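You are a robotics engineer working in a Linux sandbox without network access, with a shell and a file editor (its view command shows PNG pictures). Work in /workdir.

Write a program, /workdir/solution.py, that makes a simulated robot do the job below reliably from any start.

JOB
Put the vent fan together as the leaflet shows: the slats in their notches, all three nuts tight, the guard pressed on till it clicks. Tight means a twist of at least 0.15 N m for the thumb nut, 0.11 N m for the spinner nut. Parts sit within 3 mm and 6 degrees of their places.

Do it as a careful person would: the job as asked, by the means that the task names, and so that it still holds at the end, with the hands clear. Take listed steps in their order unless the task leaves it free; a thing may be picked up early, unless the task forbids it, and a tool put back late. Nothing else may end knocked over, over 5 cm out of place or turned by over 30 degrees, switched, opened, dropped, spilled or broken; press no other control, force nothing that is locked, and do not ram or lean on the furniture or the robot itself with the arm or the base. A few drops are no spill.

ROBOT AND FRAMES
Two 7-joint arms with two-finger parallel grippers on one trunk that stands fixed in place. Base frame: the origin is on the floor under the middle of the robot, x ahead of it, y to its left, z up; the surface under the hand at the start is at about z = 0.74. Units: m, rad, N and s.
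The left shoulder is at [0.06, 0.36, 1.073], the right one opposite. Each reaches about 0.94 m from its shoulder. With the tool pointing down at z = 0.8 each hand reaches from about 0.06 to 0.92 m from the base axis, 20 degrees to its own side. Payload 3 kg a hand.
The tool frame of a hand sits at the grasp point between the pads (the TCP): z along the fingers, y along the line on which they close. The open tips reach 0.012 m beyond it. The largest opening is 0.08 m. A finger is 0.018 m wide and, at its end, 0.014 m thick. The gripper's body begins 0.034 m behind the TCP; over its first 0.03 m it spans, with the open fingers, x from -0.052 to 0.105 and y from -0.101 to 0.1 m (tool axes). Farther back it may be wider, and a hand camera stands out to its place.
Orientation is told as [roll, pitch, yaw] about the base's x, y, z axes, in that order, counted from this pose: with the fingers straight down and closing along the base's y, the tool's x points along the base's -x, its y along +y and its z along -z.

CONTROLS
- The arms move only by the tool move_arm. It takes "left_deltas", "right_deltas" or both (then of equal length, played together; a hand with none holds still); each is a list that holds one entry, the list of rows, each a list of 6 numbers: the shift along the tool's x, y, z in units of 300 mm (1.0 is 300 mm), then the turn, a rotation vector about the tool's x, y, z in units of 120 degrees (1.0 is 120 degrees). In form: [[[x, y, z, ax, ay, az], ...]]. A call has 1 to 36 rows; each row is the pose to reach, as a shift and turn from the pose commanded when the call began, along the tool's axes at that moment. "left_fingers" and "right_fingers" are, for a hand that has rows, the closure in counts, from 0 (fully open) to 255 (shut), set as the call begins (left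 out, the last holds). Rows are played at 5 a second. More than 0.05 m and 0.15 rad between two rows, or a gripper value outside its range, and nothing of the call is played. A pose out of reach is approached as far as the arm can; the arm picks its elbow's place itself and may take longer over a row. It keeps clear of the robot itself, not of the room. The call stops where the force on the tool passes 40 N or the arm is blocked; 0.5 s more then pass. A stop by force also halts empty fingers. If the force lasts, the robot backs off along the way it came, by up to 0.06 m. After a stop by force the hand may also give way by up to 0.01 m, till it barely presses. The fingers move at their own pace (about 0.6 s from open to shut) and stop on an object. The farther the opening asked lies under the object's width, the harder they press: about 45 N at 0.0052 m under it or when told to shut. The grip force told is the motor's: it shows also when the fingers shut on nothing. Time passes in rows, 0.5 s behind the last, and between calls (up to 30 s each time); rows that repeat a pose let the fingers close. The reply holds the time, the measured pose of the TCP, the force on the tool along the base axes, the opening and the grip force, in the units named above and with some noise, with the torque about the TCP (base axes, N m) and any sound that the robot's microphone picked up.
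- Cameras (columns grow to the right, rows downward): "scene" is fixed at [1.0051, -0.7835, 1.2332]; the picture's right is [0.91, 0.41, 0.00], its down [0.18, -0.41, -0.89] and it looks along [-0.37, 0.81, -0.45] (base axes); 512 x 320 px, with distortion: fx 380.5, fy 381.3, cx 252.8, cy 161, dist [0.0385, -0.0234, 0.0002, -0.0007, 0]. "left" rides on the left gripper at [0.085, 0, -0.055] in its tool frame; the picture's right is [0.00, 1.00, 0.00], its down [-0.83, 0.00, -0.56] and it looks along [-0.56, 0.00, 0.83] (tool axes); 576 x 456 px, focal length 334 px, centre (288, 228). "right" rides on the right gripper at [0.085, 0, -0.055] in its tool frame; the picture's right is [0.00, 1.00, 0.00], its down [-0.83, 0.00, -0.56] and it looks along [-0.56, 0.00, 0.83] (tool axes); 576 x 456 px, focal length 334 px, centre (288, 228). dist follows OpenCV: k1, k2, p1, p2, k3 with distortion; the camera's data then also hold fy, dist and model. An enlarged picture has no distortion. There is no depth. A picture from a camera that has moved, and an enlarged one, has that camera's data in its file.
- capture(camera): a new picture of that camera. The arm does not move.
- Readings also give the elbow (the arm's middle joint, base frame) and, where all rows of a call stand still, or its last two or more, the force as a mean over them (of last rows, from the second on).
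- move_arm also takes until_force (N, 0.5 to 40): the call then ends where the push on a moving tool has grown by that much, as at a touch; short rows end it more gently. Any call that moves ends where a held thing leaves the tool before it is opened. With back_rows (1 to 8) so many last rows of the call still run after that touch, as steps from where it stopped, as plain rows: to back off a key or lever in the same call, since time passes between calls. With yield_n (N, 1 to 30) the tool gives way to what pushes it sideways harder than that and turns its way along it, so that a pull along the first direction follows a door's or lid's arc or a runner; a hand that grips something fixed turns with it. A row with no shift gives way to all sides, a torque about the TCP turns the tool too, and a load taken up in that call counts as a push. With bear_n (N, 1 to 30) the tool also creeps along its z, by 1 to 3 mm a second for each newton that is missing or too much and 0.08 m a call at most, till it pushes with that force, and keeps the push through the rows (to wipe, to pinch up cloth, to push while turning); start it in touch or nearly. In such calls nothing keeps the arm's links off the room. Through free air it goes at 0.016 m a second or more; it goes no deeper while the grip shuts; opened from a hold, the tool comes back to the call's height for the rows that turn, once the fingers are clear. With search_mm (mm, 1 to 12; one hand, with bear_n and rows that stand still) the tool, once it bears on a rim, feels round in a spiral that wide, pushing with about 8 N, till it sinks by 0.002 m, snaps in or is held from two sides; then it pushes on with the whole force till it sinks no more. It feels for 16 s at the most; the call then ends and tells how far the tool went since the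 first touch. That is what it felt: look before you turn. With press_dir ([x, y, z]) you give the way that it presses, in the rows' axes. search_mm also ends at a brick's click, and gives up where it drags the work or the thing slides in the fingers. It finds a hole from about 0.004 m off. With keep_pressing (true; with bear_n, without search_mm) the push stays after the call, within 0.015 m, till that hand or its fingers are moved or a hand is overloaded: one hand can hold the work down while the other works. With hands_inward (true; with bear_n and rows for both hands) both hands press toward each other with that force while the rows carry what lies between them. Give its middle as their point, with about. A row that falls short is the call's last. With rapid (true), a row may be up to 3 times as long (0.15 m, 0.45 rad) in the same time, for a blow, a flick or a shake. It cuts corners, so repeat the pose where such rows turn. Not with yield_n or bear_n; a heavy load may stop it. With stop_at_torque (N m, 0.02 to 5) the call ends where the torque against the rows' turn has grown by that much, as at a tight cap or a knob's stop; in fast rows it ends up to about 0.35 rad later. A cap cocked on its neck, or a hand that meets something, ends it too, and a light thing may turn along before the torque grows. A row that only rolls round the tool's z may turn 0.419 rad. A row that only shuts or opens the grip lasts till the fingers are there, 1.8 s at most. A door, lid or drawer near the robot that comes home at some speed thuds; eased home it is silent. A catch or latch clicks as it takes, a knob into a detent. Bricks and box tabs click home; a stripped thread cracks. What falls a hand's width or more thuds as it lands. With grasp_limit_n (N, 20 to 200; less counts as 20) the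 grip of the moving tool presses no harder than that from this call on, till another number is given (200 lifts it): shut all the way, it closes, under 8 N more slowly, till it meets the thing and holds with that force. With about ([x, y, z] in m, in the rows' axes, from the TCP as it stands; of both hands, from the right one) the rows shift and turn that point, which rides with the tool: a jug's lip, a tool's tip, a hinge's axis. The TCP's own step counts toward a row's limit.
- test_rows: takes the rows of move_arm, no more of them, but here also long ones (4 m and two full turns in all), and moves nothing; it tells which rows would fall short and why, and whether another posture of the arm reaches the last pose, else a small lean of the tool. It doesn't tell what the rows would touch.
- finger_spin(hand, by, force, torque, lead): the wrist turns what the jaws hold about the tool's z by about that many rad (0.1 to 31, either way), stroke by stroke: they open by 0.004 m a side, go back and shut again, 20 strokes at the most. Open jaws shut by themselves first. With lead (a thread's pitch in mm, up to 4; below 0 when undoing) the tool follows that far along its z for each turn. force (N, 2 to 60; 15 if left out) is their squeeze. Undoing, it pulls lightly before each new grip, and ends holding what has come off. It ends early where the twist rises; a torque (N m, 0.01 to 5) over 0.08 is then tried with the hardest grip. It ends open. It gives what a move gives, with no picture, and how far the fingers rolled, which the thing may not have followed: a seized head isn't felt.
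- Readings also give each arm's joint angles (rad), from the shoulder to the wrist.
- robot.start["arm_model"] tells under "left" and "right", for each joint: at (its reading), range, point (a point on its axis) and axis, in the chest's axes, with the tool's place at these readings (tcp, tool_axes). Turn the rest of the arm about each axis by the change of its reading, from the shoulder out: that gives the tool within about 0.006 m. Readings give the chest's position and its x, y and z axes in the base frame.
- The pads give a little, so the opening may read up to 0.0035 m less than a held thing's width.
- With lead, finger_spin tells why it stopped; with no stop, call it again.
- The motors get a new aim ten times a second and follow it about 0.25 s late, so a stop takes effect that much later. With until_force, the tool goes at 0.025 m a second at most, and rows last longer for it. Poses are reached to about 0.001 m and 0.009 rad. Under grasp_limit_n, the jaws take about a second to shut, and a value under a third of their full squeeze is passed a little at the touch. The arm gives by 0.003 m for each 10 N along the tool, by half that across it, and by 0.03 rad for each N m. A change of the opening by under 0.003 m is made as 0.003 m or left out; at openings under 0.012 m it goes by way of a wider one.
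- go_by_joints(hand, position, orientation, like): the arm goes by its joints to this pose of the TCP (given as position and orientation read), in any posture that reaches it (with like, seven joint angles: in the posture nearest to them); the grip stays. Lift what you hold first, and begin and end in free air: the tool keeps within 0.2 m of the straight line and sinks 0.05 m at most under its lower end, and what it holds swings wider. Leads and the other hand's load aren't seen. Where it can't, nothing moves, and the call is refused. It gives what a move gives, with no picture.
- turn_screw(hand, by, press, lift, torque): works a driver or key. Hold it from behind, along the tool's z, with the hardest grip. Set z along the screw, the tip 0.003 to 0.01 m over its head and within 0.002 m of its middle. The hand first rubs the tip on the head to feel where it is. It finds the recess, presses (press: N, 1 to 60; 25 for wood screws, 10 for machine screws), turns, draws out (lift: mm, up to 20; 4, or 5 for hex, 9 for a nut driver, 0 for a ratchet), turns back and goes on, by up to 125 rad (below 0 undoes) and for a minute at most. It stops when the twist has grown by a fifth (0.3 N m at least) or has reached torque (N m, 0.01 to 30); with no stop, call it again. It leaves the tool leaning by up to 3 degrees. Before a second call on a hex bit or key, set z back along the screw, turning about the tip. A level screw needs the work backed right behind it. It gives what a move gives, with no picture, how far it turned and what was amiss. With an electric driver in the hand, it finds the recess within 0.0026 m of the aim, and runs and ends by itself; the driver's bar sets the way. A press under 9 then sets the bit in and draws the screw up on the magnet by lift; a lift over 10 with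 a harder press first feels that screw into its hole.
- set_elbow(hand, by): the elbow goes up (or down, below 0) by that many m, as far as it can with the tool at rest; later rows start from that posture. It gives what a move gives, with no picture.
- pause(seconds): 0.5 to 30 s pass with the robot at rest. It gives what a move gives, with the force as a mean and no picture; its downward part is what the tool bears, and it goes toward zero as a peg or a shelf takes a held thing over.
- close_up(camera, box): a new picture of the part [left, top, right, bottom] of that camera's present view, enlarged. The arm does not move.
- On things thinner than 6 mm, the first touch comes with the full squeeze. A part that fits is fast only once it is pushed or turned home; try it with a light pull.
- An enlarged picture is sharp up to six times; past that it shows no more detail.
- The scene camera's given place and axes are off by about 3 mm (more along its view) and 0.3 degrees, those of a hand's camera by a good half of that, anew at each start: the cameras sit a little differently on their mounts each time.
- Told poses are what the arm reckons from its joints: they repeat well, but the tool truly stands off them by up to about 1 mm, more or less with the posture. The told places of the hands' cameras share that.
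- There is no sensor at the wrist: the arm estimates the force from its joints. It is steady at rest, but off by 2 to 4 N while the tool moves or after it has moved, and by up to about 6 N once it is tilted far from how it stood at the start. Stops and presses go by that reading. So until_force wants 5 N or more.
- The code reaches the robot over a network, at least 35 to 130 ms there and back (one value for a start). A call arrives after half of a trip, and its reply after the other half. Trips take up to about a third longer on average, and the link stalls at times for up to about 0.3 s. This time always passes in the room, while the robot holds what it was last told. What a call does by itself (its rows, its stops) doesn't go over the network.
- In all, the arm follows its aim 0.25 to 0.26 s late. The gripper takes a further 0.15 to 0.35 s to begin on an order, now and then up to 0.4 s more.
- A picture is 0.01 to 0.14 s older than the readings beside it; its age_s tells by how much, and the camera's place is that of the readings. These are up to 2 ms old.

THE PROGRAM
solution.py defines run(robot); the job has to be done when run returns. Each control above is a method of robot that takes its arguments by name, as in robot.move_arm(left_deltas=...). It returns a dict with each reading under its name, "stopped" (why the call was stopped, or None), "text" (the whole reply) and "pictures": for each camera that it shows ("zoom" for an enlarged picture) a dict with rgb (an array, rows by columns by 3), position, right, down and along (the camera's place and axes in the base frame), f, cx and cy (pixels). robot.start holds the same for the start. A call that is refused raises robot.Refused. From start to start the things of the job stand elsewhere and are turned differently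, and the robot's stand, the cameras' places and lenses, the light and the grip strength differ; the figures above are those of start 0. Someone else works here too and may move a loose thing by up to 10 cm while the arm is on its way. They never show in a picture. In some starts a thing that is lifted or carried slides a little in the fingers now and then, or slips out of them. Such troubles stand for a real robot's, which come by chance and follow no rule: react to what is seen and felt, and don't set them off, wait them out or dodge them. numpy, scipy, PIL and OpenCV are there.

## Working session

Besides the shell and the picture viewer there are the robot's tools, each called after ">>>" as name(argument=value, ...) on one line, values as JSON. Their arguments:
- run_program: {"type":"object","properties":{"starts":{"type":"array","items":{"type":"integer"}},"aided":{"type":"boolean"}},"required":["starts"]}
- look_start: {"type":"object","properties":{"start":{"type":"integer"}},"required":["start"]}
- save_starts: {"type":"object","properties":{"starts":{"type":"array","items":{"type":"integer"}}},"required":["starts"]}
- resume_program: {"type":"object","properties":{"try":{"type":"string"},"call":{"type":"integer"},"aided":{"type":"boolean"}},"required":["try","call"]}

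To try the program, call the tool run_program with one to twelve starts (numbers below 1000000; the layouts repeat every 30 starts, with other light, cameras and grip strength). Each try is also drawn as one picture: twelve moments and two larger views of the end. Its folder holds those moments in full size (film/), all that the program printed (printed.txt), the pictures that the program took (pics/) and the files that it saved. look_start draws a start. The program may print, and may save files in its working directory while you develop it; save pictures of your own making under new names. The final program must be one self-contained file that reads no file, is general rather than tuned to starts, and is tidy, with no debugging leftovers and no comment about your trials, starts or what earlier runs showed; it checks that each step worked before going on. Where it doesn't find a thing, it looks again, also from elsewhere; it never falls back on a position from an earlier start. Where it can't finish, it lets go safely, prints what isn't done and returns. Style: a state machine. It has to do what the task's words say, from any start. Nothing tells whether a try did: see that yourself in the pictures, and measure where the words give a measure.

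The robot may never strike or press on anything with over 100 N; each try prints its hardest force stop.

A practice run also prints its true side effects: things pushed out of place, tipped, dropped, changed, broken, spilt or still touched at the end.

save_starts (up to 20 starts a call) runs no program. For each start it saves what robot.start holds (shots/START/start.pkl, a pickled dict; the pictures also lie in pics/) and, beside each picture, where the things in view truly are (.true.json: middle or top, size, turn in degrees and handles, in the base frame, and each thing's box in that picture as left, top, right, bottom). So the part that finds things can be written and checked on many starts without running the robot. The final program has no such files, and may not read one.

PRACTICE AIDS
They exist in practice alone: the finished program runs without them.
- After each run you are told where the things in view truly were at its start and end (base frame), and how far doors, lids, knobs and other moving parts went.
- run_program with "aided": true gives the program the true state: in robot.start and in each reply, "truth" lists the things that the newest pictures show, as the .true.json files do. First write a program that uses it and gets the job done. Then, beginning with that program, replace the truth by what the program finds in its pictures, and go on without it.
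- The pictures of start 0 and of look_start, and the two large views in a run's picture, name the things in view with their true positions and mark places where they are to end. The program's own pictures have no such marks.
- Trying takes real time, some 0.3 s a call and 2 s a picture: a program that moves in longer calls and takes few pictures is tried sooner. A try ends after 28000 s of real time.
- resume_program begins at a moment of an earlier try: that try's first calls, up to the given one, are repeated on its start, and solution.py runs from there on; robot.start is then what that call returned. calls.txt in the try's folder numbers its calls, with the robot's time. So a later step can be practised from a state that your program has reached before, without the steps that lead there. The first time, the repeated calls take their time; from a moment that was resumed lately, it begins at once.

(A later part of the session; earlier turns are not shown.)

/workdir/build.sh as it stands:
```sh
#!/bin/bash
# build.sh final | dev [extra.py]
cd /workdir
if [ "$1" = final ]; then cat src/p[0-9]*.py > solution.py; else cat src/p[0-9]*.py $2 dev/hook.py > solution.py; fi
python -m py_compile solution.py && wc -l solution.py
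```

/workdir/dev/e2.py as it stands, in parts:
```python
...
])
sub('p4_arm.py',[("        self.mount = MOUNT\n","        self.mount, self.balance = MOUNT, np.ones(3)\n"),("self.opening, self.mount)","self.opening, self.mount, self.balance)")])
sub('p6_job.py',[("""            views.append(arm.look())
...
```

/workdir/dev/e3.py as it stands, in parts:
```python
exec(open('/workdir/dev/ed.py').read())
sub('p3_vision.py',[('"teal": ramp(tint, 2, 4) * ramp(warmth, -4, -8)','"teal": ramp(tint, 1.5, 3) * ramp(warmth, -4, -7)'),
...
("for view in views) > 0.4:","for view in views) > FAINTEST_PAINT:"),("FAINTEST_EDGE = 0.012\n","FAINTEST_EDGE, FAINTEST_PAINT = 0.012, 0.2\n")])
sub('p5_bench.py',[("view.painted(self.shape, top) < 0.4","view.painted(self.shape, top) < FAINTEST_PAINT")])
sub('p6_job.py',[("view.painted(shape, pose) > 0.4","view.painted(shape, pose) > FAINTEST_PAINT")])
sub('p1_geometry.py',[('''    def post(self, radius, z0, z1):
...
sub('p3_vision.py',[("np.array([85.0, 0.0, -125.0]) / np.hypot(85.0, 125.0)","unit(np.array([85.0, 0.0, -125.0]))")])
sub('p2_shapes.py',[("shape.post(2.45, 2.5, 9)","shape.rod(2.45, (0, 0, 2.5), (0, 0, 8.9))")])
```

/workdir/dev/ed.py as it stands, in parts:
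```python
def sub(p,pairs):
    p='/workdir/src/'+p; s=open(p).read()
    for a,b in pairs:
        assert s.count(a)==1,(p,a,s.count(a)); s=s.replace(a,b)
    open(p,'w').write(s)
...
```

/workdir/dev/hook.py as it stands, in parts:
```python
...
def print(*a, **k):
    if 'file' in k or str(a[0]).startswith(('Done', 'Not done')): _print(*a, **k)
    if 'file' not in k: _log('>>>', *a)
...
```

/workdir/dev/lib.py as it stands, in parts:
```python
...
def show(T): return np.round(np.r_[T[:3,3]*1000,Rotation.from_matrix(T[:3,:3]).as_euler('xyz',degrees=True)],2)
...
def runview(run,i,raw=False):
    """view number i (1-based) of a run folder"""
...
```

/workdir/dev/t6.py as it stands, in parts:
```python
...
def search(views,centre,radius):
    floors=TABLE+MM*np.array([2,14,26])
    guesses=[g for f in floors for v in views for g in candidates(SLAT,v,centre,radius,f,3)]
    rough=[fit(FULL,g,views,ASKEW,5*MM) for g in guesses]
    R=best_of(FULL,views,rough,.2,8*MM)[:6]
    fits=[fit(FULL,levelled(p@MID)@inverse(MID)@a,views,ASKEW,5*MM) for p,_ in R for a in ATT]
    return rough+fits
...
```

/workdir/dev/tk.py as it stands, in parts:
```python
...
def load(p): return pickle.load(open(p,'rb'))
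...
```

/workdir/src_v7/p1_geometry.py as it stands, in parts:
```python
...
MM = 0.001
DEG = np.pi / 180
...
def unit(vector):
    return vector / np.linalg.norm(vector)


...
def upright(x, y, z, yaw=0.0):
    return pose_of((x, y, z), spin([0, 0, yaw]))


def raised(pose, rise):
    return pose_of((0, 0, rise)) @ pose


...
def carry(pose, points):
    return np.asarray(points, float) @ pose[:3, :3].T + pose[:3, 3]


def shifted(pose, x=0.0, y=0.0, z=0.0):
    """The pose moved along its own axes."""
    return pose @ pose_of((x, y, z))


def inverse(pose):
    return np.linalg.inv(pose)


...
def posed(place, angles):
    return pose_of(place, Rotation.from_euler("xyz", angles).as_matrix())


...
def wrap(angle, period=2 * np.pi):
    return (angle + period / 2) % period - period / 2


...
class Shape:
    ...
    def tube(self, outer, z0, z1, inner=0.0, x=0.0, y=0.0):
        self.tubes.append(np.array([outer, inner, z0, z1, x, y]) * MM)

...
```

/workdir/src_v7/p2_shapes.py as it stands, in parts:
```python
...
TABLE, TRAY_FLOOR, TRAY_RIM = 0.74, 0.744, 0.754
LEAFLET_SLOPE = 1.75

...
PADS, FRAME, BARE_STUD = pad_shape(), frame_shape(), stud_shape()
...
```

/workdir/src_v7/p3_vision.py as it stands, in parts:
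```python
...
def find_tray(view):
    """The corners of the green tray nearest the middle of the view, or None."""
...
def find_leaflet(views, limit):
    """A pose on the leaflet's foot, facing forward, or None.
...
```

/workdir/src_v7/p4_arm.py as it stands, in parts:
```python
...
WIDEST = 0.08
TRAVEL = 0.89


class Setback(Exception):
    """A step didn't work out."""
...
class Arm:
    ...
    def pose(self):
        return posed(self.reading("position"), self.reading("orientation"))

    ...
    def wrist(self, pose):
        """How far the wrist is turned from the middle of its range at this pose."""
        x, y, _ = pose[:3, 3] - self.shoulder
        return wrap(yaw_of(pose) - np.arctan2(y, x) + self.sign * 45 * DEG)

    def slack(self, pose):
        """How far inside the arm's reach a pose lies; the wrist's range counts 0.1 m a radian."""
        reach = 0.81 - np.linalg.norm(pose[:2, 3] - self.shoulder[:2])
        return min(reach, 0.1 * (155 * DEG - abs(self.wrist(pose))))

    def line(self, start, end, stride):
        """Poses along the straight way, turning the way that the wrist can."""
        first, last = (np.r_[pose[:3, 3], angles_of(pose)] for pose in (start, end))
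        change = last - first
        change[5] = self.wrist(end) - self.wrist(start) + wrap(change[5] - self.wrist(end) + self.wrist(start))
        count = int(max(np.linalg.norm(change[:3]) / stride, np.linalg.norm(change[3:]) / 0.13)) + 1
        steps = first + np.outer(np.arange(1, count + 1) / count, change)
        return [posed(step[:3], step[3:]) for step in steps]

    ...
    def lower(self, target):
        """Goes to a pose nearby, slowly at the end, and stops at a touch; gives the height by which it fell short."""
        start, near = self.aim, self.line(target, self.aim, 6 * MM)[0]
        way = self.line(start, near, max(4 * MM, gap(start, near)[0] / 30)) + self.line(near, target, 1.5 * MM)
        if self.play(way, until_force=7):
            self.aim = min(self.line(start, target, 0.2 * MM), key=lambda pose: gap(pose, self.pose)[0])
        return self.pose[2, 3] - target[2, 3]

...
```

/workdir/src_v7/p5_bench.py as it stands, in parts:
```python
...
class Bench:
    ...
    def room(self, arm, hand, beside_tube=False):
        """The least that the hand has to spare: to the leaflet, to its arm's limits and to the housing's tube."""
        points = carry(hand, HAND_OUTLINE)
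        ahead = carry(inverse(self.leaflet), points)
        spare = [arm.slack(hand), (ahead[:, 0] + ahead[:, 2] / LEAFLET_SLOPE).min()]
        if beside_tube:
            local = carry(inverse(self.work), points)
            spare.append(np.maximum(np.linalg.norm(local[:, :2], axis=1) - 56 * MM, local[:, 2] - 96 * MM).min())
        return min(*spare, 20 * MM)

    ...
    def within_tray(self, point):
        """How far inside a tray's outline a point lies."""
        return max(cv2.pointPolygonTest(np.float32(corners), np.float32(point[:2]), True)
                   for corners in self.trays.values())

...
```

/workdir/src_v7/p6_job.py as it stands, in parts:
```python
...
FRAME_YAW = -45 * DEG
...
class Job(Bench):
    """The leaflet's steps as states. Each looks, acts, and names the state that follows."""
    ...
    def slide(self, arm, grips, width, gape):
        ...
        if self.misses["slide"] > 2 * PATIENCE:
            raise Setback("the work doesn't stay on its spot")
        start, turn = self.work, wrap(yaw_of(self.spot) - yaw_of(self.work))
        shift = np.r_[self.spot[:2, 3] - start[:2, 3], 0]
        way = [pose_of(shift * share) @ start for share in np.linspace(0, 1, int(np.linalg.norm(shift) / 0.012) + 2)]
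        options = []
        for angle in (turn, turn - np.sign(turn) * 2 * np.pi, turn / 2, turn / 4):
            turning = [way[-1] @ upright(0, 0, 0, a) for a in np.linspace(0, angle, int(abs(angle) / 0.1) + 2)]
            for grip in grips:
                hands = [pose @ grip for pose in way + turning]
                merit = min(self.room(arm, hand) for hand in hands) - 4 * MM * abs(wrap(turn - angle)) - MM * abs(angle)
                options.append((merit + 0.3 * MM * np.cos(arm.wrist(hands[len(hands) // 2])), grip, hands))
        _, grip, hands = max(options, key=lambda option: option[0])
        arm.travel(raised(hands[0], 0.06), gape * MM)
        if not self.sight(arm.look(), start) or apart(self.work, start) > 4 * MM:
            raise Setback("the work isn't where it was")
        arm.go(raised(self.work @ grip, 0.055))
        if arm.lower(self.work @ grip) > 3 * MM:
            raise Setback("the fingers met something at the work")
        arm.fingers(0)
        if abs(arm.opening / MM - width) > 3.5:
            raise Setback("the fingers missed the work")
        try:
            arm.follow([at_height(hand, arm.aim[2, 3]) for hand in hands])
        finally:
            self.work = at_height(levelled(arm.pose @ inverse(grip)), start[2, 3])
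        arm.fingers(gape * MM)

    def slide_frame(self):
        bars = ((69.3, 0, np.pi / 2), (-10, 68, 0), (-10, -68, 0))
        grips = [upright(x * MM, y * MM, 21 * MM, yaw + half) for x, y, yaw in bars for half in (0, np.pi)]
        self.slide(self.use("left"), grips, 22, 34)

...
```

View /workdir/pics/f49.png

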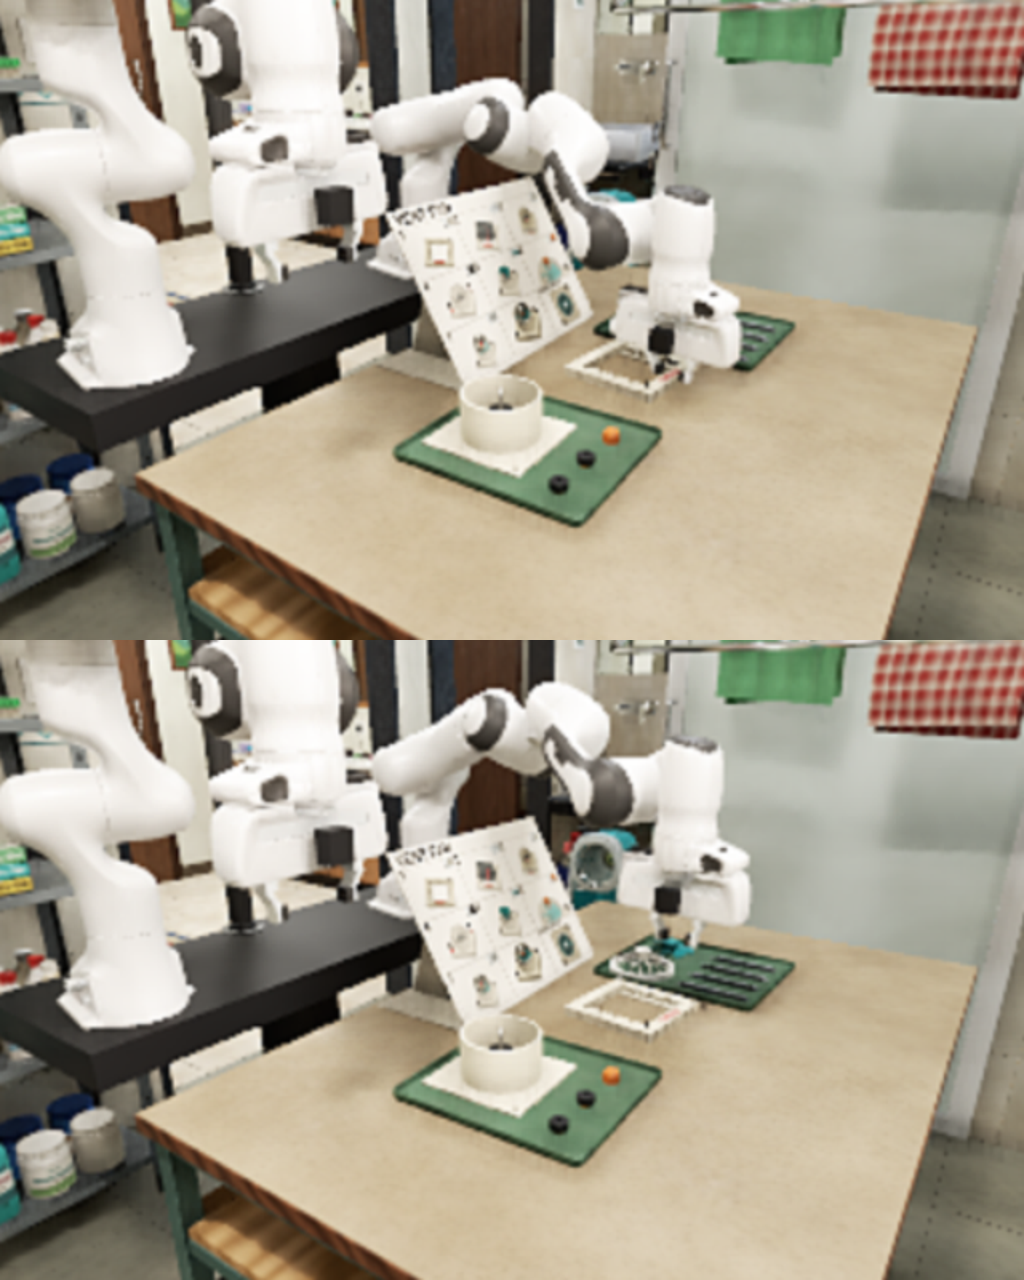

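```bash
cd /workdir && grep -n "leant on" runs/044_start128/log.txt | cut -c1-260; grep -n ">>>" runs/044_start128/log.txt | cut -c1-140; python - <<'E'
import pickle
s=pickle.load(open('/workdir/shots/0/start.pkl','rb'))
print(s['arm_model']['left']); print(s['text'][:1500])
E
```

```text
402:#175 move_a R t=292.9 n=6 {'right_fingers': 147} p=[541.9, -184.7, 903.0] o=[-0.4, 21.3, 162.3] F=[0.7, 0.4, 1.2] Tz=-0.08 j=[0.482, 0.119, -0.159] w=399 op=34.0 g=0.1 ['the right forearm leant on something, up to 38 N', 'hardest press of base, trunk or ar
407:#176 move_a R t=297.6 n=21  p=[628.6, -283.6, 1017.9] o=[0.1, 2.0, 14.7] F=[-0.8, 1.6, 0.9] Tz=-0.15 j=[0.396, 0.154, -0.272] w=402 op=34.0 g=0.2 ['the right forearm leant on something, up to 4 N', 'hardest press of base, trunk or arm so far: 37 N']
426:#192 move_a R t=328.5 n=6 {'right_fingers': 147} p=[546.4, -179.3, 896.2] o=[-0.4, 18.0, 169.2] F=[0.2, 0.9, 1.6] Tz=-0.17 j=[0.332, 0.148, -0.005] w=447 op=34.0 g=0.0 ['the right forearm leant on something, up to 35 N', 'hardest press of base, trunk or ar
431:#193 move_a R t=333.3 n=21  p=[627.1, -278.2, 1012.3] o=[0.0, 2.2, 21.9] F=[-1.1, 0.2, 1.0] Tz=-0.08 j=[0.304, 0.155, -0.162] w=451 op=34.0 g=0.1 ['the right forearm leant on something, up to 5 N', 'hardest press of base, trunk or arm so far: 37 N']
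1122:#520 move_a R t=821.0 n=7 {'right_fingers': 147} p=[544.2, -195.0, 899.8] o=[0.1, 19.9, 165.4] F=[-0.4, 0.8, 1.6] Tz=-0.11 j=[0.319, 0.122, -0.024] w=1268 op=34.3 g=0.1 ['the right forearm leant on something, up to 60 N', 'hardest press of base, trunk or 
190:>>> slats: the slat has moved
378:>>> thumb_nut: drop
404:>>> retrieve: the right arm was stopped: stopped in row 4 (right hand): the arm was blocked (forearm on something outside); the commande
428:>>> retrieve: the right arm was stopped: stopped in row 6 (right hand): the arm was blocked (forearm on something outside); the commande
988:>>> thumb_nut: no thumb nut is in sight
1042:>>> thumb_nut: no thumb nut is in sight
1074:>>> retrieve: the fingers met something at the thumb nut
1099:>>> retrieve: the thumb nut has moved
1123:>>> retrieve: the right arm was stopped: stopped in row 5 (right hand): the arm was blocked; the commanded pose is now the measured one
1143:>>> retrieve: the thumb nut has moved
1145:>>> Not done: thumb_nut, wheel, spinner, guard, finish
{'at': [-0.14172, -0.11537, 0.00489, 2.29109, 0.00105, 0.96569, -0.13631], 'range': [[-2.86234, 2.86234], [-1.72788, 1.72788], [-2.86234, 2.86234], [0.10472, 3.03687], [-2.86234, 2.86234], [-0.57596, 3.12414], [-3.64774, 2.07694]], 'point': [[0.06, 0.36, 0.0], [0.06, 0.36, 0.0], [0.024, 0.3549, 0.3139], [0.1052, 0.366, 0.3234], [0.4645, 0.4156, 0.1729], [0.4645, 0.4156, 0.1729], [0.5517, 0.4277, 0.0659]], 'axis': [[0.0, 0.0, -1.0], [-0.1412, 0.99, 0.0], [0.1139, 0.0163, -0.9934], [-0.1365, 0.9906, 0.0006], [-0.8148, -0.1126, 0.5687], [-0.1371, 0.9906, -0.0003], [-0.0002, 0.0003, 1.0]], 'slides': [False, False, False, False, False, False, False], 'tcp': [0.5518, 0.4276, -0.0341], 'tool_axes': [[-1.0, -0.0012, -0.0002], [-0.0012, 1.0, -0.0003], [0.0002,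 -0.0003, -1.0]]}
time_s: 0.0
left_position: [0.5516, 0.4275, 1.0387]
left_orientation: [0.0, 0.0, 0.002]
left_ft_force: [0.0, 0.0, 0.0]
left_ft_torque: [-0.01, 0.0, -0.01]
left_opening: 0.0799
left_gripper_force: 0.2
left_joint angles: [-0.141, -0.115, 0.005, 2.292, 0.002, 0.965, -0.136]
left_elbow: [0.1051, 0.366, 1.396]
right_position: [0.5294, -0.1001, 1.0001]
right_orientation: [0.0, 0.0, 0.0]
right_ft_force: [-0.1, 0.1, -0.1]
right_ft_torque: [-0.01, -0.01, 0.0]
right_opening: 0.0799
right_gripper_force: 0.1
right_joint angles: [0.424, 0.051, 0.082, 2.201, -0.005, 0.89, 0.51]
right_elbow: [0.1461, -0.314, 1.3841]
chest position: [-0.0002, 0.0, 1.0731]
chest axes: [[1.0, 0.0, 0.0], [0.0, 1.0, 0.0], [0.0, 0.0, 1.0]]
```

```bash
cd /workdir && python - <<'E'
exec(open('dev/ed.py').read())
sub('p4_arm.py',[('''    def line(self, start, end, stride):
''','''    def forearm(self, pose):
        """Points from the raised elbow to the wrist's bend when the hand has this pose."""
        bend = carry(pose, (0, 0, 0.207)) - self.shoulder
        bend -= 0.088 * unit(bend - (bend @ pose[:3, 2]) * pose[:3, 2])
        along = (bend @ bend + UPPER_ARM ** 2 - FOREARM ** 2) / (2 * np.linalg.norm(bend))
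        up = unit(np.cross(bend, np.cross((0, 0, 1), bend)))
        elbow = along * unit(bend) + np.sqrt(max(UPPER_ARM ** 2 - along ** 2, 0)) * up
        return self.shoulder + np.linspace(elbow, bend, 12)

    def line(self, start, end, stride):
'''),
('''TRAVEL = 0.89
''','''TRAVEL = 0.89
UPPER_ARM, FOREARM, ARM_RADIUS = 0.327, 0.393, 0.07
''')])
sub('p2_shapes.py',[('LEAFLET_SLOPE = 1.75','LEAFLET_SLOPE, LEAFLET_HEIGHT = 1.75, 0.266')])
sub('p5_bench.py',[('''        """The least that the hand has to spare: to the leaflet, to its arm's limits and to the housing's tube."""
''','''        """The least that hand and forearm have to spare: to the leaflet, to the arm's limits and to the tube."""
'''),
('''        spare = [arm.slack(hand), (ahead[:, 0] + ahead[:, 2] / LEAFLET_SLOPE).min()]
''','''        over = carry(inverse(self.leaflet), arm.forearm(hand)) - LEAFLET_HEIGHT * np.array([-1 / LEAFLET_SLOPE, 0, 1])
        spare = [arm.slack(hand), (ahead[:, 0] + ahead[:, 2] / LEAFLET_SLOPE).min(),
                 np.hypot(over[:, 0], over[:, 2]).min() - ARM_RADIUS]
''')])
sub('p6_job.py',[('''            for grip in grips:
                hands = [pose @ grip for pose in way + turning]
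                merit = min(self.room(arm, hand) for hand in hands) - 4 * MM * abs(wrap(turn - angle)) - MM * abs(angle)
                options.append((merit + 0.3 * MM * np.cos(arm.wrist(hands[len(hands) // 2])), grip, hands))
        _, grip, hands = max(options, key=lambda option: option[0])
''','''            for number, grip in enumerate(grips):
                hands = [pose @ grip for pose in way + turning]
                liking = 0.3 * np.cos(arm.wrist(hands[len(hands) // 2])) - 15 * self.misses[arm.side, number]
                liking -= 4 * abs(wrap(turn - angle)) + abs(angle)
                options.append((min(self.room(arm, hand) for hand in hands) + MM * liking, number, grip, hands))
        _, number, grip, hands = max(options, key=lambda option: option[0])
'''),
('''        if arm.lower(self.work @ grip) > 3 * MM:
            raise Setback("the fingers met something at the work")''','''        if arm.lower(self.work @ grip) > 3 * MM:
            self.misses[arm.side, number] += 1
            raise Setback("the fingers met something at the work")''')])
E
./build.sh final; cat > dev/elbow.py <<'E'
import re,glob,pickle,sys
exec(open('/workdir/dev/lib.py').read())
for _f in sorted(glob.glob('/workdir/src/p[456]*.py')): exec(compile(open(_f).read(),_f,'exec'))
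class R:
    start=pickle.load(open('/workdir/shots/0/start.pkl','rb'))
def setup(run):
    job=Job(R); vs=[runview(run,3),runview(run,6)]
    job.trays={'left':find_tray(runview(run,2)),'right':find_tray(runview(run,5))}
    job.leaflet=find_leaflet(vs,min(t[:,0].min() for t in job.trays.values()))
    low, high = job.trays["right"][:, 1].max(), job.trays["left"][:, 1].min()
    line = carry(job.leaflet, [(0.133, y, 0) for y in np.arange(low, high, MM)])
    x, y, _ = min(line, key=lambda point: job.within_tray(point + (0, 4 * MM, 0)))
    job.spot=upright(x,y,TABLE,FRAME_YAW)
    L=open(f'/workdir/runs/{run}/log.txt').read()
    m=re.search(r'fit FRAME v=\[7\] (\S+) (\S+) (\S+) \S+ \S+ (\S+)',L)
    job.work=upright(float(m[1])*MM,float(m[2])*MM,float(m[3])*MM,float(m[4])*DEG)
    return job,L
def clear(job,arm,hand):
    over = carry(inverse(job.leaflet), arm.forearm(hand)) - LEAFLET_HEIGHT * np.array([-1 / LEAFLET_SLOPE, 0, 1])
    d=np.hypot(over[:, 0], over[:, 2]); return d.min()-ARM_RADIUS, over[d.argmin(),1]
if __name__=='__main__':
    print(Job(R).left.forearm(Job(R).left.pose)[[0,-1]], R.start['left_elbow'])
    for run in sys.argv[1:]:
        job,L=setup(run); worst=[]
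        for l in L.split('\n'):
            m=re.match(r'#(\d+) move_a ([LR]) .*? p=(\[.*?\]) o=(\[.*?\])',l)
            if m:
                arm=job.left if m[2]=='L' else job.right
                c,y=clear(job,arm,posed(np.array(eval(m[3]))*MM,np.array(eval(m[4]))*DEG))
                worst.append((round(c*1e3),round(y*1e3),m[2],m[3],'LEANT' if 'leant' in l else ''))
        class Stop(Exception): pass
        def trav(t,o=None): print('   new grip',show(t)[[0,1,5]],'room',round(job.room(job.left,raised(t,-0.06))*1e3)); raise Stop
        job.left.travel=trav
        m=re.search(r'== slide_frame\n.*? p=(\[.*?\]) o=(\[.*?\])',L)
        seen=[];out=[]
        for w in sorted(worst):
            p=np.array(eval(w[3]))
            if all(np.linalg.norm(p-q)>40 for q in seen) and w[0]<25: seen.append(p); out.append(w)
        print(run,'old grip',m and (m[1],eval(m[2])[2]),out[:4])
        try: job.slide_frame()
        except Stop: pass
E
python dev/elbow.py 046_start49 046_start139 044_start128 045_start130 045_start132 045_start133 045_start138 046_start50 046_start151 046_start152
```

```text
1596 solution.py
[[0.10501035 0.36618022 1.39682846]
 [0.46441799 0.41552932 1.2457    ]] [0.1051, 0.366, 1.396]
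046_start49 old grip ('[803.6, 93.9, 821.2]', -95.2) [(-16, -240, 'R', '[816.5, -126.5, 761.3]', ''), (-7, 231, 'L', '[805.8, 94.4, 763.8]', 'LEANT'), (16, 176, 'L', '[747.2, 15.9, 763.4]', ''), (19, -276, 'R', '[819.3, -200.8, 764.7]', '')]Traceback (most recent call last):
  File "/workdir/src/p4_arm.py", line 23, in call
    self.reply = getattr(self.robot, control)(**arguments)
                 ~~~~~~~^^^^^^^^^^^^^^^^^^^^^
AttributeError: type object 'R' has no attribute 'move_arm'

During handling of the above exception, another exception occurred:

Traceback (most recent call last):
  File "/workdir/dev/elbow.py", line 40, in <module>
    try: job.slide_frame()
         ~~~~~~~~~~~~~~~^^
  File "/workdir/src/p6_job.py", line 107, in slide_frame
    self.slide(self.use("left"), grips, 22, 34)
               ~~~~~~~~^^^^^^^^
  File "/workdir/src/p5_bench.py", line 69, in use
    self.park(self.right if side == "left" else self.left)
    ~~~~~~~~~^^^^^^^^^^^^^^^^^^^^^^^^^^^^^^^^^^^^^^^^^^^^^
  File "/workdir/src/p5_bench.py", line 65, in park
    arm.travel(rest)
    ~~~~~~~~~~^^^^^^
  File "/workdir/src/p4_arm.py", line 121, in travel
    self.go(*corners, target, opening=opening)
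    ~~~~~~~^^^^^^^^^^^^^^^^^^^^^^^^^^^^^^^^^^^
  File "/workdir/src/p4_arm.py", line 116, in go
    self.follow([pose for start, end in zip(ends, targets) for pose in self.line(start, end, stride)], opening)
    ~~~~~~~~~~~^^^^^^^^^^^^^^^^^^^^^^^^^^^^^^^^^^^^^^^^^^^^^^^^^^^^^^^^^^^^^^^^^^^^^^^^^^^^^^^^^^^^^^^^^^^^^^^^
  File "/workdir/src/p4_arm.py", line 106, in follow
    self.play(part + part[-1:], opening)
    ~~~~~~~~~^^^^^^^^^^^^^^^^^^^^^^^^^^^
  File "/workdir/src/p4_arm.py", line 100, in play
    return self.send([step_between(self.aim, pose) for pose in poses], opening, **options)
           ~~~~~~~~~^^^^^^^^^^^^^^^^^^^^^^^^^^^^^^^^^^^^^^^^^^^^^^^^^^^^^^^^^^^^^^^^^^^^^^
  File "/workdir/src/p4_arm.py", line 92, in send
    stopped = self.link.call("move_arm", **options)["stopped"]
              ~~~~~~~~~~~~~~^^^^^^^^^^^^^^^^^^^^^^^
  File "/workdir/src/p4_arm.py", line 24, in call
    except self.robot.Refused as refusal:
           ^^^^^^^^^^^^^^^^^^
AttributeError: type object 'R' has no attribute 'Refused'
```

```bash
cd /workdir && sed -i 's/        job.left.travel=trav/        job.left.travel=trav; job.park=lambda a:None/' dev/elbow.py && python dev/elbow.py 046_start49 044_start128 045_start130 045_start132 045_start133 045_start138 046_start50 046_start151 046_start152 045_start131 046_start46 046_start47 046_start51 046_start155 045_start134 045_start135 043_start120 043_start123 043_start124 044_start126 044_start127 044_start129 | cut -c1-260
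```

```text
[[0.10501035 0.36618022 1.39682846]
 [0.46441799 0.41552932 1.2457    ]] [0.1051, 0.366, 1.396]
046_start49 old grip ('[803.6, 93.9, 821.2]', -95.2) [(-16, -240, 'R', '[816.5, -126.5, 761.3]', ''), (-7, 231, 'L', '[805.8, 94.4, 763.8]', 'LEANT'), (16, 176, 'L', '[747.2, 15.9, 763.4]', ''), (19, -276, 'R', '[819.3, -200.8, 764.7]', '')]
   new grip [731.06 169.31  -5.  ] room 20
044_start128 old grip ('[711.6, -40.7, 822.2]', -99.2) [(3, -206, 'R', '[541.9, -184.7, 903.0]', 'LEANT')]
   new grip [711.72 -40.7  -99.2 ] room 20
045_start130 old grip ('[750.0, 137.1, 821.3]', -0.1) [(-8, -250, 'R', '[820.4, -149.0, 760.0]', '')]
   new grip [749.82 137.12  -0.1 ] room 20
045_start132 old grip ('[718.2, 46.6, 820.3]', 5.9) [(-15, 258, 'L', '[826.5, 154.6, 760.2]', ''), (-13, 222, 'L', '[805.4, 80.6, 776.6]', ''), (-4, 121, 'L', '[720.4, -47.1, 759.9]', ''), (11, 285, 'L', '[826.9, 209.3, 761.0]', '')]
   new grip [717.93  46.35   6.1 ] room 20
045_start133 old grip ('[682.5, -6.6, 821.8]', -6.5) [(-24, 271, 'L', '[832.7, 164.8, 760.9]', ''), (-10, 215, 'L', '[799.8, 68.9, 775.8]', ''), (-5, 113, 'L', '[717.6, -59.7, 763.0]', ''), (13, 289, 'L', '[829.3, 219.2, 761.7]', '')]
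   new grip [682.76  -6.51  -6.5 ] room 20
045_start138 old grip ('[672.5, 45.3, 821.7]', 4.3) []
   new grip [672.8   45.31   4.5 ] room 20
046_start50 old grip ('[630.2, -9.2, 821.5]', -2.9) [(15, 106, 'L', '[669.2, -110.9, 760.8]', '')]
   new grip [630.23  -9.19  -2.8 ] room 20
046_start151 old grip ('[735.0, 44.3, 821.1]', -84.0) []
   new grip [734.73  44.32 -84.1 ] room 20
046_start152 old grip ('[679.7, 20.4, 821.0]', -89.4) []
   new grip [679.5   19.84 -89.8 ] room 20
045_start131 old grip ('[761.4, 50.7, 821.5]', -85.2) []
   new grip [760.96  50.7  -85.2 ] room 20
046_start46 old grip ('[709.6, -58.6, 820.7]', -84.7) [(24, 113, 'L', '[656.6, -136.1, 761.6]', '')]
   new grip [709.8 -58.9 -84.7] room 20
046_start47 old grip ('[679.5, -79.3, 820.6]', -89.9) []
   new grip [679.3 -79.7 -90. ] room 20
046_start51 old grip ('[638.8, -50.6, 821.1]', -80.8) []
   new grip [639.67 -50.68 -80.6 ] room 20
046_start155 old grip ('[714.3, 101.4, 820.3]', -85.5) []
   new grip [714.8  101.72 -85.6 ] room 20
045_start134 old grip ('[670.2, 88.6, 821.0]', -90.1) []
   new grip [670.1   87.82 -90.4 ] room 20
045_start135 old grip ('[635.9, 43.6, 821.0]', -86.0) []
   new grip [636.02  43.45 -85.9 ] room 20
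043_start120 old grip ('[713.4, -14.7, 819.6]', -90.4) []
   new grip [713.8  -14.66 -90.3 ] room 20
043_start123 old grip ('[604.4, 3.6, 822.1]', -95.0) []
   new grip [605.1    3.57 -94.8 ] room 20
043_start124 old grip ('[661.0, -43.4, 821.7]', -78.0) []
   new grip [661.23 -43.16 -77.8 ] room 20
044_start126 old grip ('[671.5, -52.9, 821.1]', -85.3) []
   new grip [671.38 -52.94 -85.4 ] room 20
044_start127 old grip ('[664.8, -7.5, 820.8]', -86.9) []
   new grip [664.41  -7.57 -87.  ] room 20
044_start129 old grip ('[657.1, -66.3, 821.8]', -112.4) []
   new grip [ 657.42  -66.6  -112.3 ] room 20
```

```bash
cd /workdir && python - <<'E'
exec(open('dev/ed.py').read())
sub('p4_arm.py',[('''    def forearm(self, pose):
        """Points from the raised elbow to the wrist's bend when the hand has this pose."""
''','''    def joints_for(self, pose):
        """Where the raised elbow and the wrist's bend stand when the hand has this pose."""
'''),('self.shoulder + np.linspace(elbow, bend, 12)','self.shoulder + (elbow, bend)'),
('UPPER_ARM, FOREARM, ARM_RADIUS = 0.327, 0.393, 0.07','UPPER_ARM, FOREARM, JOINT_RADIUS = 0.327, 0.393, 0.09')])
sub('p5_bench.py',[('that hand and forearm have','that hand and arm have'),
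('''        over = carry(inverse(self.leaflet), arm.forearm(hand)) - LEAFLET_HEIGHT * np.array([-1 / LEAFLET_SLOPE, 0, 1])
''','''        top = shifted(self.leaflet, x=-LEAFLET_HEIGHT / LEAFLET_SLOPE, z=LEAFLET_HEIGHT)
        over = carry(inverse(top), arm.joints_for(hand))
'''),('ARM_RADIUS','JOINT_RADIUS')])
E
sed -i 's/\.forearm(/.joints_for(/g; s/ARM_RADIUS/JOINT_RADIUS/' dev/elbow.py; ./build.sh final; python dev/elbow.py 046_start49 044_start128 045_start130 045_start132 045_start133 045_start138 046_start50 046_start151 045_start131 046_start46 | cut -c1-260
```

```text
1597 solution.py
[[0.10501035 0.36618022 1.39682846]
 [0.46441799 0.41552932 1.2457    ]] [0.1051, 0.366, 1.396]
046_start49 old grip ('[803.6, 93.9, 821.2]', -95.2) [(-3, -258, 'R', '[816.5, -126.5, 761.3]', ''), (-3, 256, 'L', '[806.0, 95.4, 765.0]', 'LEANT')]
   new grip [731.06 169.31  -5.  ] room 20
044_start128 old grip ('[711.6, -40.7, 822.2]', -99.2) [(-17, -206, 'R', '[541.9, -184.7, 903.0]', 'LEANT')]
   new grip [711.72 -40.7  -99.2 ] room 20
045_start130 old grip ('[750.0, 137.1, 821.3]', -0.1) [(4, -266, 'R', '[820.4, -149.0, 760.9]', '')]
   new grip [749.82 137.12  -0.1 ] room 20
045_start132 old grip ('[718.2, 46.6, 820.3]', 5.9) [(-15, 276, 'L', '[826.5, 154.6, 760.2]', ''), (-5, 246, 'L', '[805.4, 80.6, 776.6]', ''), (15, 298, 'L', '[826.9, 209.3, 761.0]', '')]
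   new grip [717.93  46.35   6.1 ] room 20
045_start133 old grip ('[682.5, -6.6, 821.8]', -6.5) [(-27, 280, 'L', '[832.7, 164.8, 760.9]', ''), (-3, 240, 'L', '[799.8, 68.9, 775.8]', ''), (13, 301, 'L', '[829.3, 219.2, 761.7]', '')]
   new grip [682.76  -6.51  -6.5 ] room 20
045_start138 old grip ('[672.5, 45.3, 821.7]', 4.3) []
   new grip [672.8   45.31   4.5 ] room 20
046_start50 old grip ('[630.2, -9.2, 821.5]', -2.9) []
   new grip [630.23  -9.19  -2.8 ] room 20
046_start151 old grip ('[735.0, 44.3, 821.1]', -84.0) []
   new grip [734.73  44.32 -84.1 ] room 20
045_start131 old grip ('[761.4, 50.7, 821.5]', -85.2) []
   new grip [760.96  50.7  -85.2 ] room 20
046_start46 old grip ('[709.6, -58.6, 820.7]', -84.7) [(21, 157, 'L', '[656.6, -136.1, 761.6]', '')]
   new grip [709.8 -58.9 -84.7] room 20
```

```bash
cd /workdir && sed -i 's/^import re/import re/' dev/dig.py && ./build.sh dev && cat dev/dig.py | head -30
```

```text
1664 solution.py
import sys,re,glob,itertools
for d in sorted(glob.glob(f'/workdir/runs/{sys.argv[1]}_start*'),key=lambda s:int(s.split('start')[-1])):
    if len(sys.argv)>2 and d.split('start')[-1] not in sys.argv[2:]: continue
    L=open(d+'/log.txt').read().split('\n'); out=[]; last={}; call=''
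    names={'slat':'louvre slat','housing':'motor housing','guard':'finger guard'}
    for i,l in enumerate(L):
        if l.startswith('#'): call=l.split()[0]
        if l.startswith('DROPPED'):
            m=re.match(r'DROPPED (.*) (\d+) (\d+)',l); nm=names.get(m[1],m[1])
            hand=[x for x in L[:i] if x.startswith('#') and ' p=' in x][-1]; p=[float(x)/1000 for x in re.search(r'p=\[([^]]*)\]',hand)[1].split(',')]
            c=[x for x in L[max(0,i-14):i] if 'TRUTH' in x and nm in x]
            c=[x for x in c if sum((a-float(b))**2 for a,b in zip(p[:2],re.search(r'\[([^]]*)\]',x)[1].split(',')))<0.09**2]
            out.append(f'\n  {call} DROP {m[1]} {m[2]}/{m[3]} '+(re.sub(r'.*TRUTH [a-z ]*','',c[-1]).replace('0.','.') if c else '?'))
        elif l.startswith('>>>') and not l.endswith(': drop'):
            t=l[4:].replace('the fingers ','').replace(' the ',' ').replace('retrieve:','R:').replace('something at ','')
            t=re.sub(r'stopped in row \d+ \(\w+ hand\): ','',t); out.append(t[:64].split(';')[0])
        elif 'Traceback' in l: out.append('CRASH')
    print(d.split('/')[-1],' | '.join(f'{k}'+(f' x{n}' if (n:=len(list(g)))>1 else '') for k,g in itertools.groupby(out))[:int(1500)])
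```

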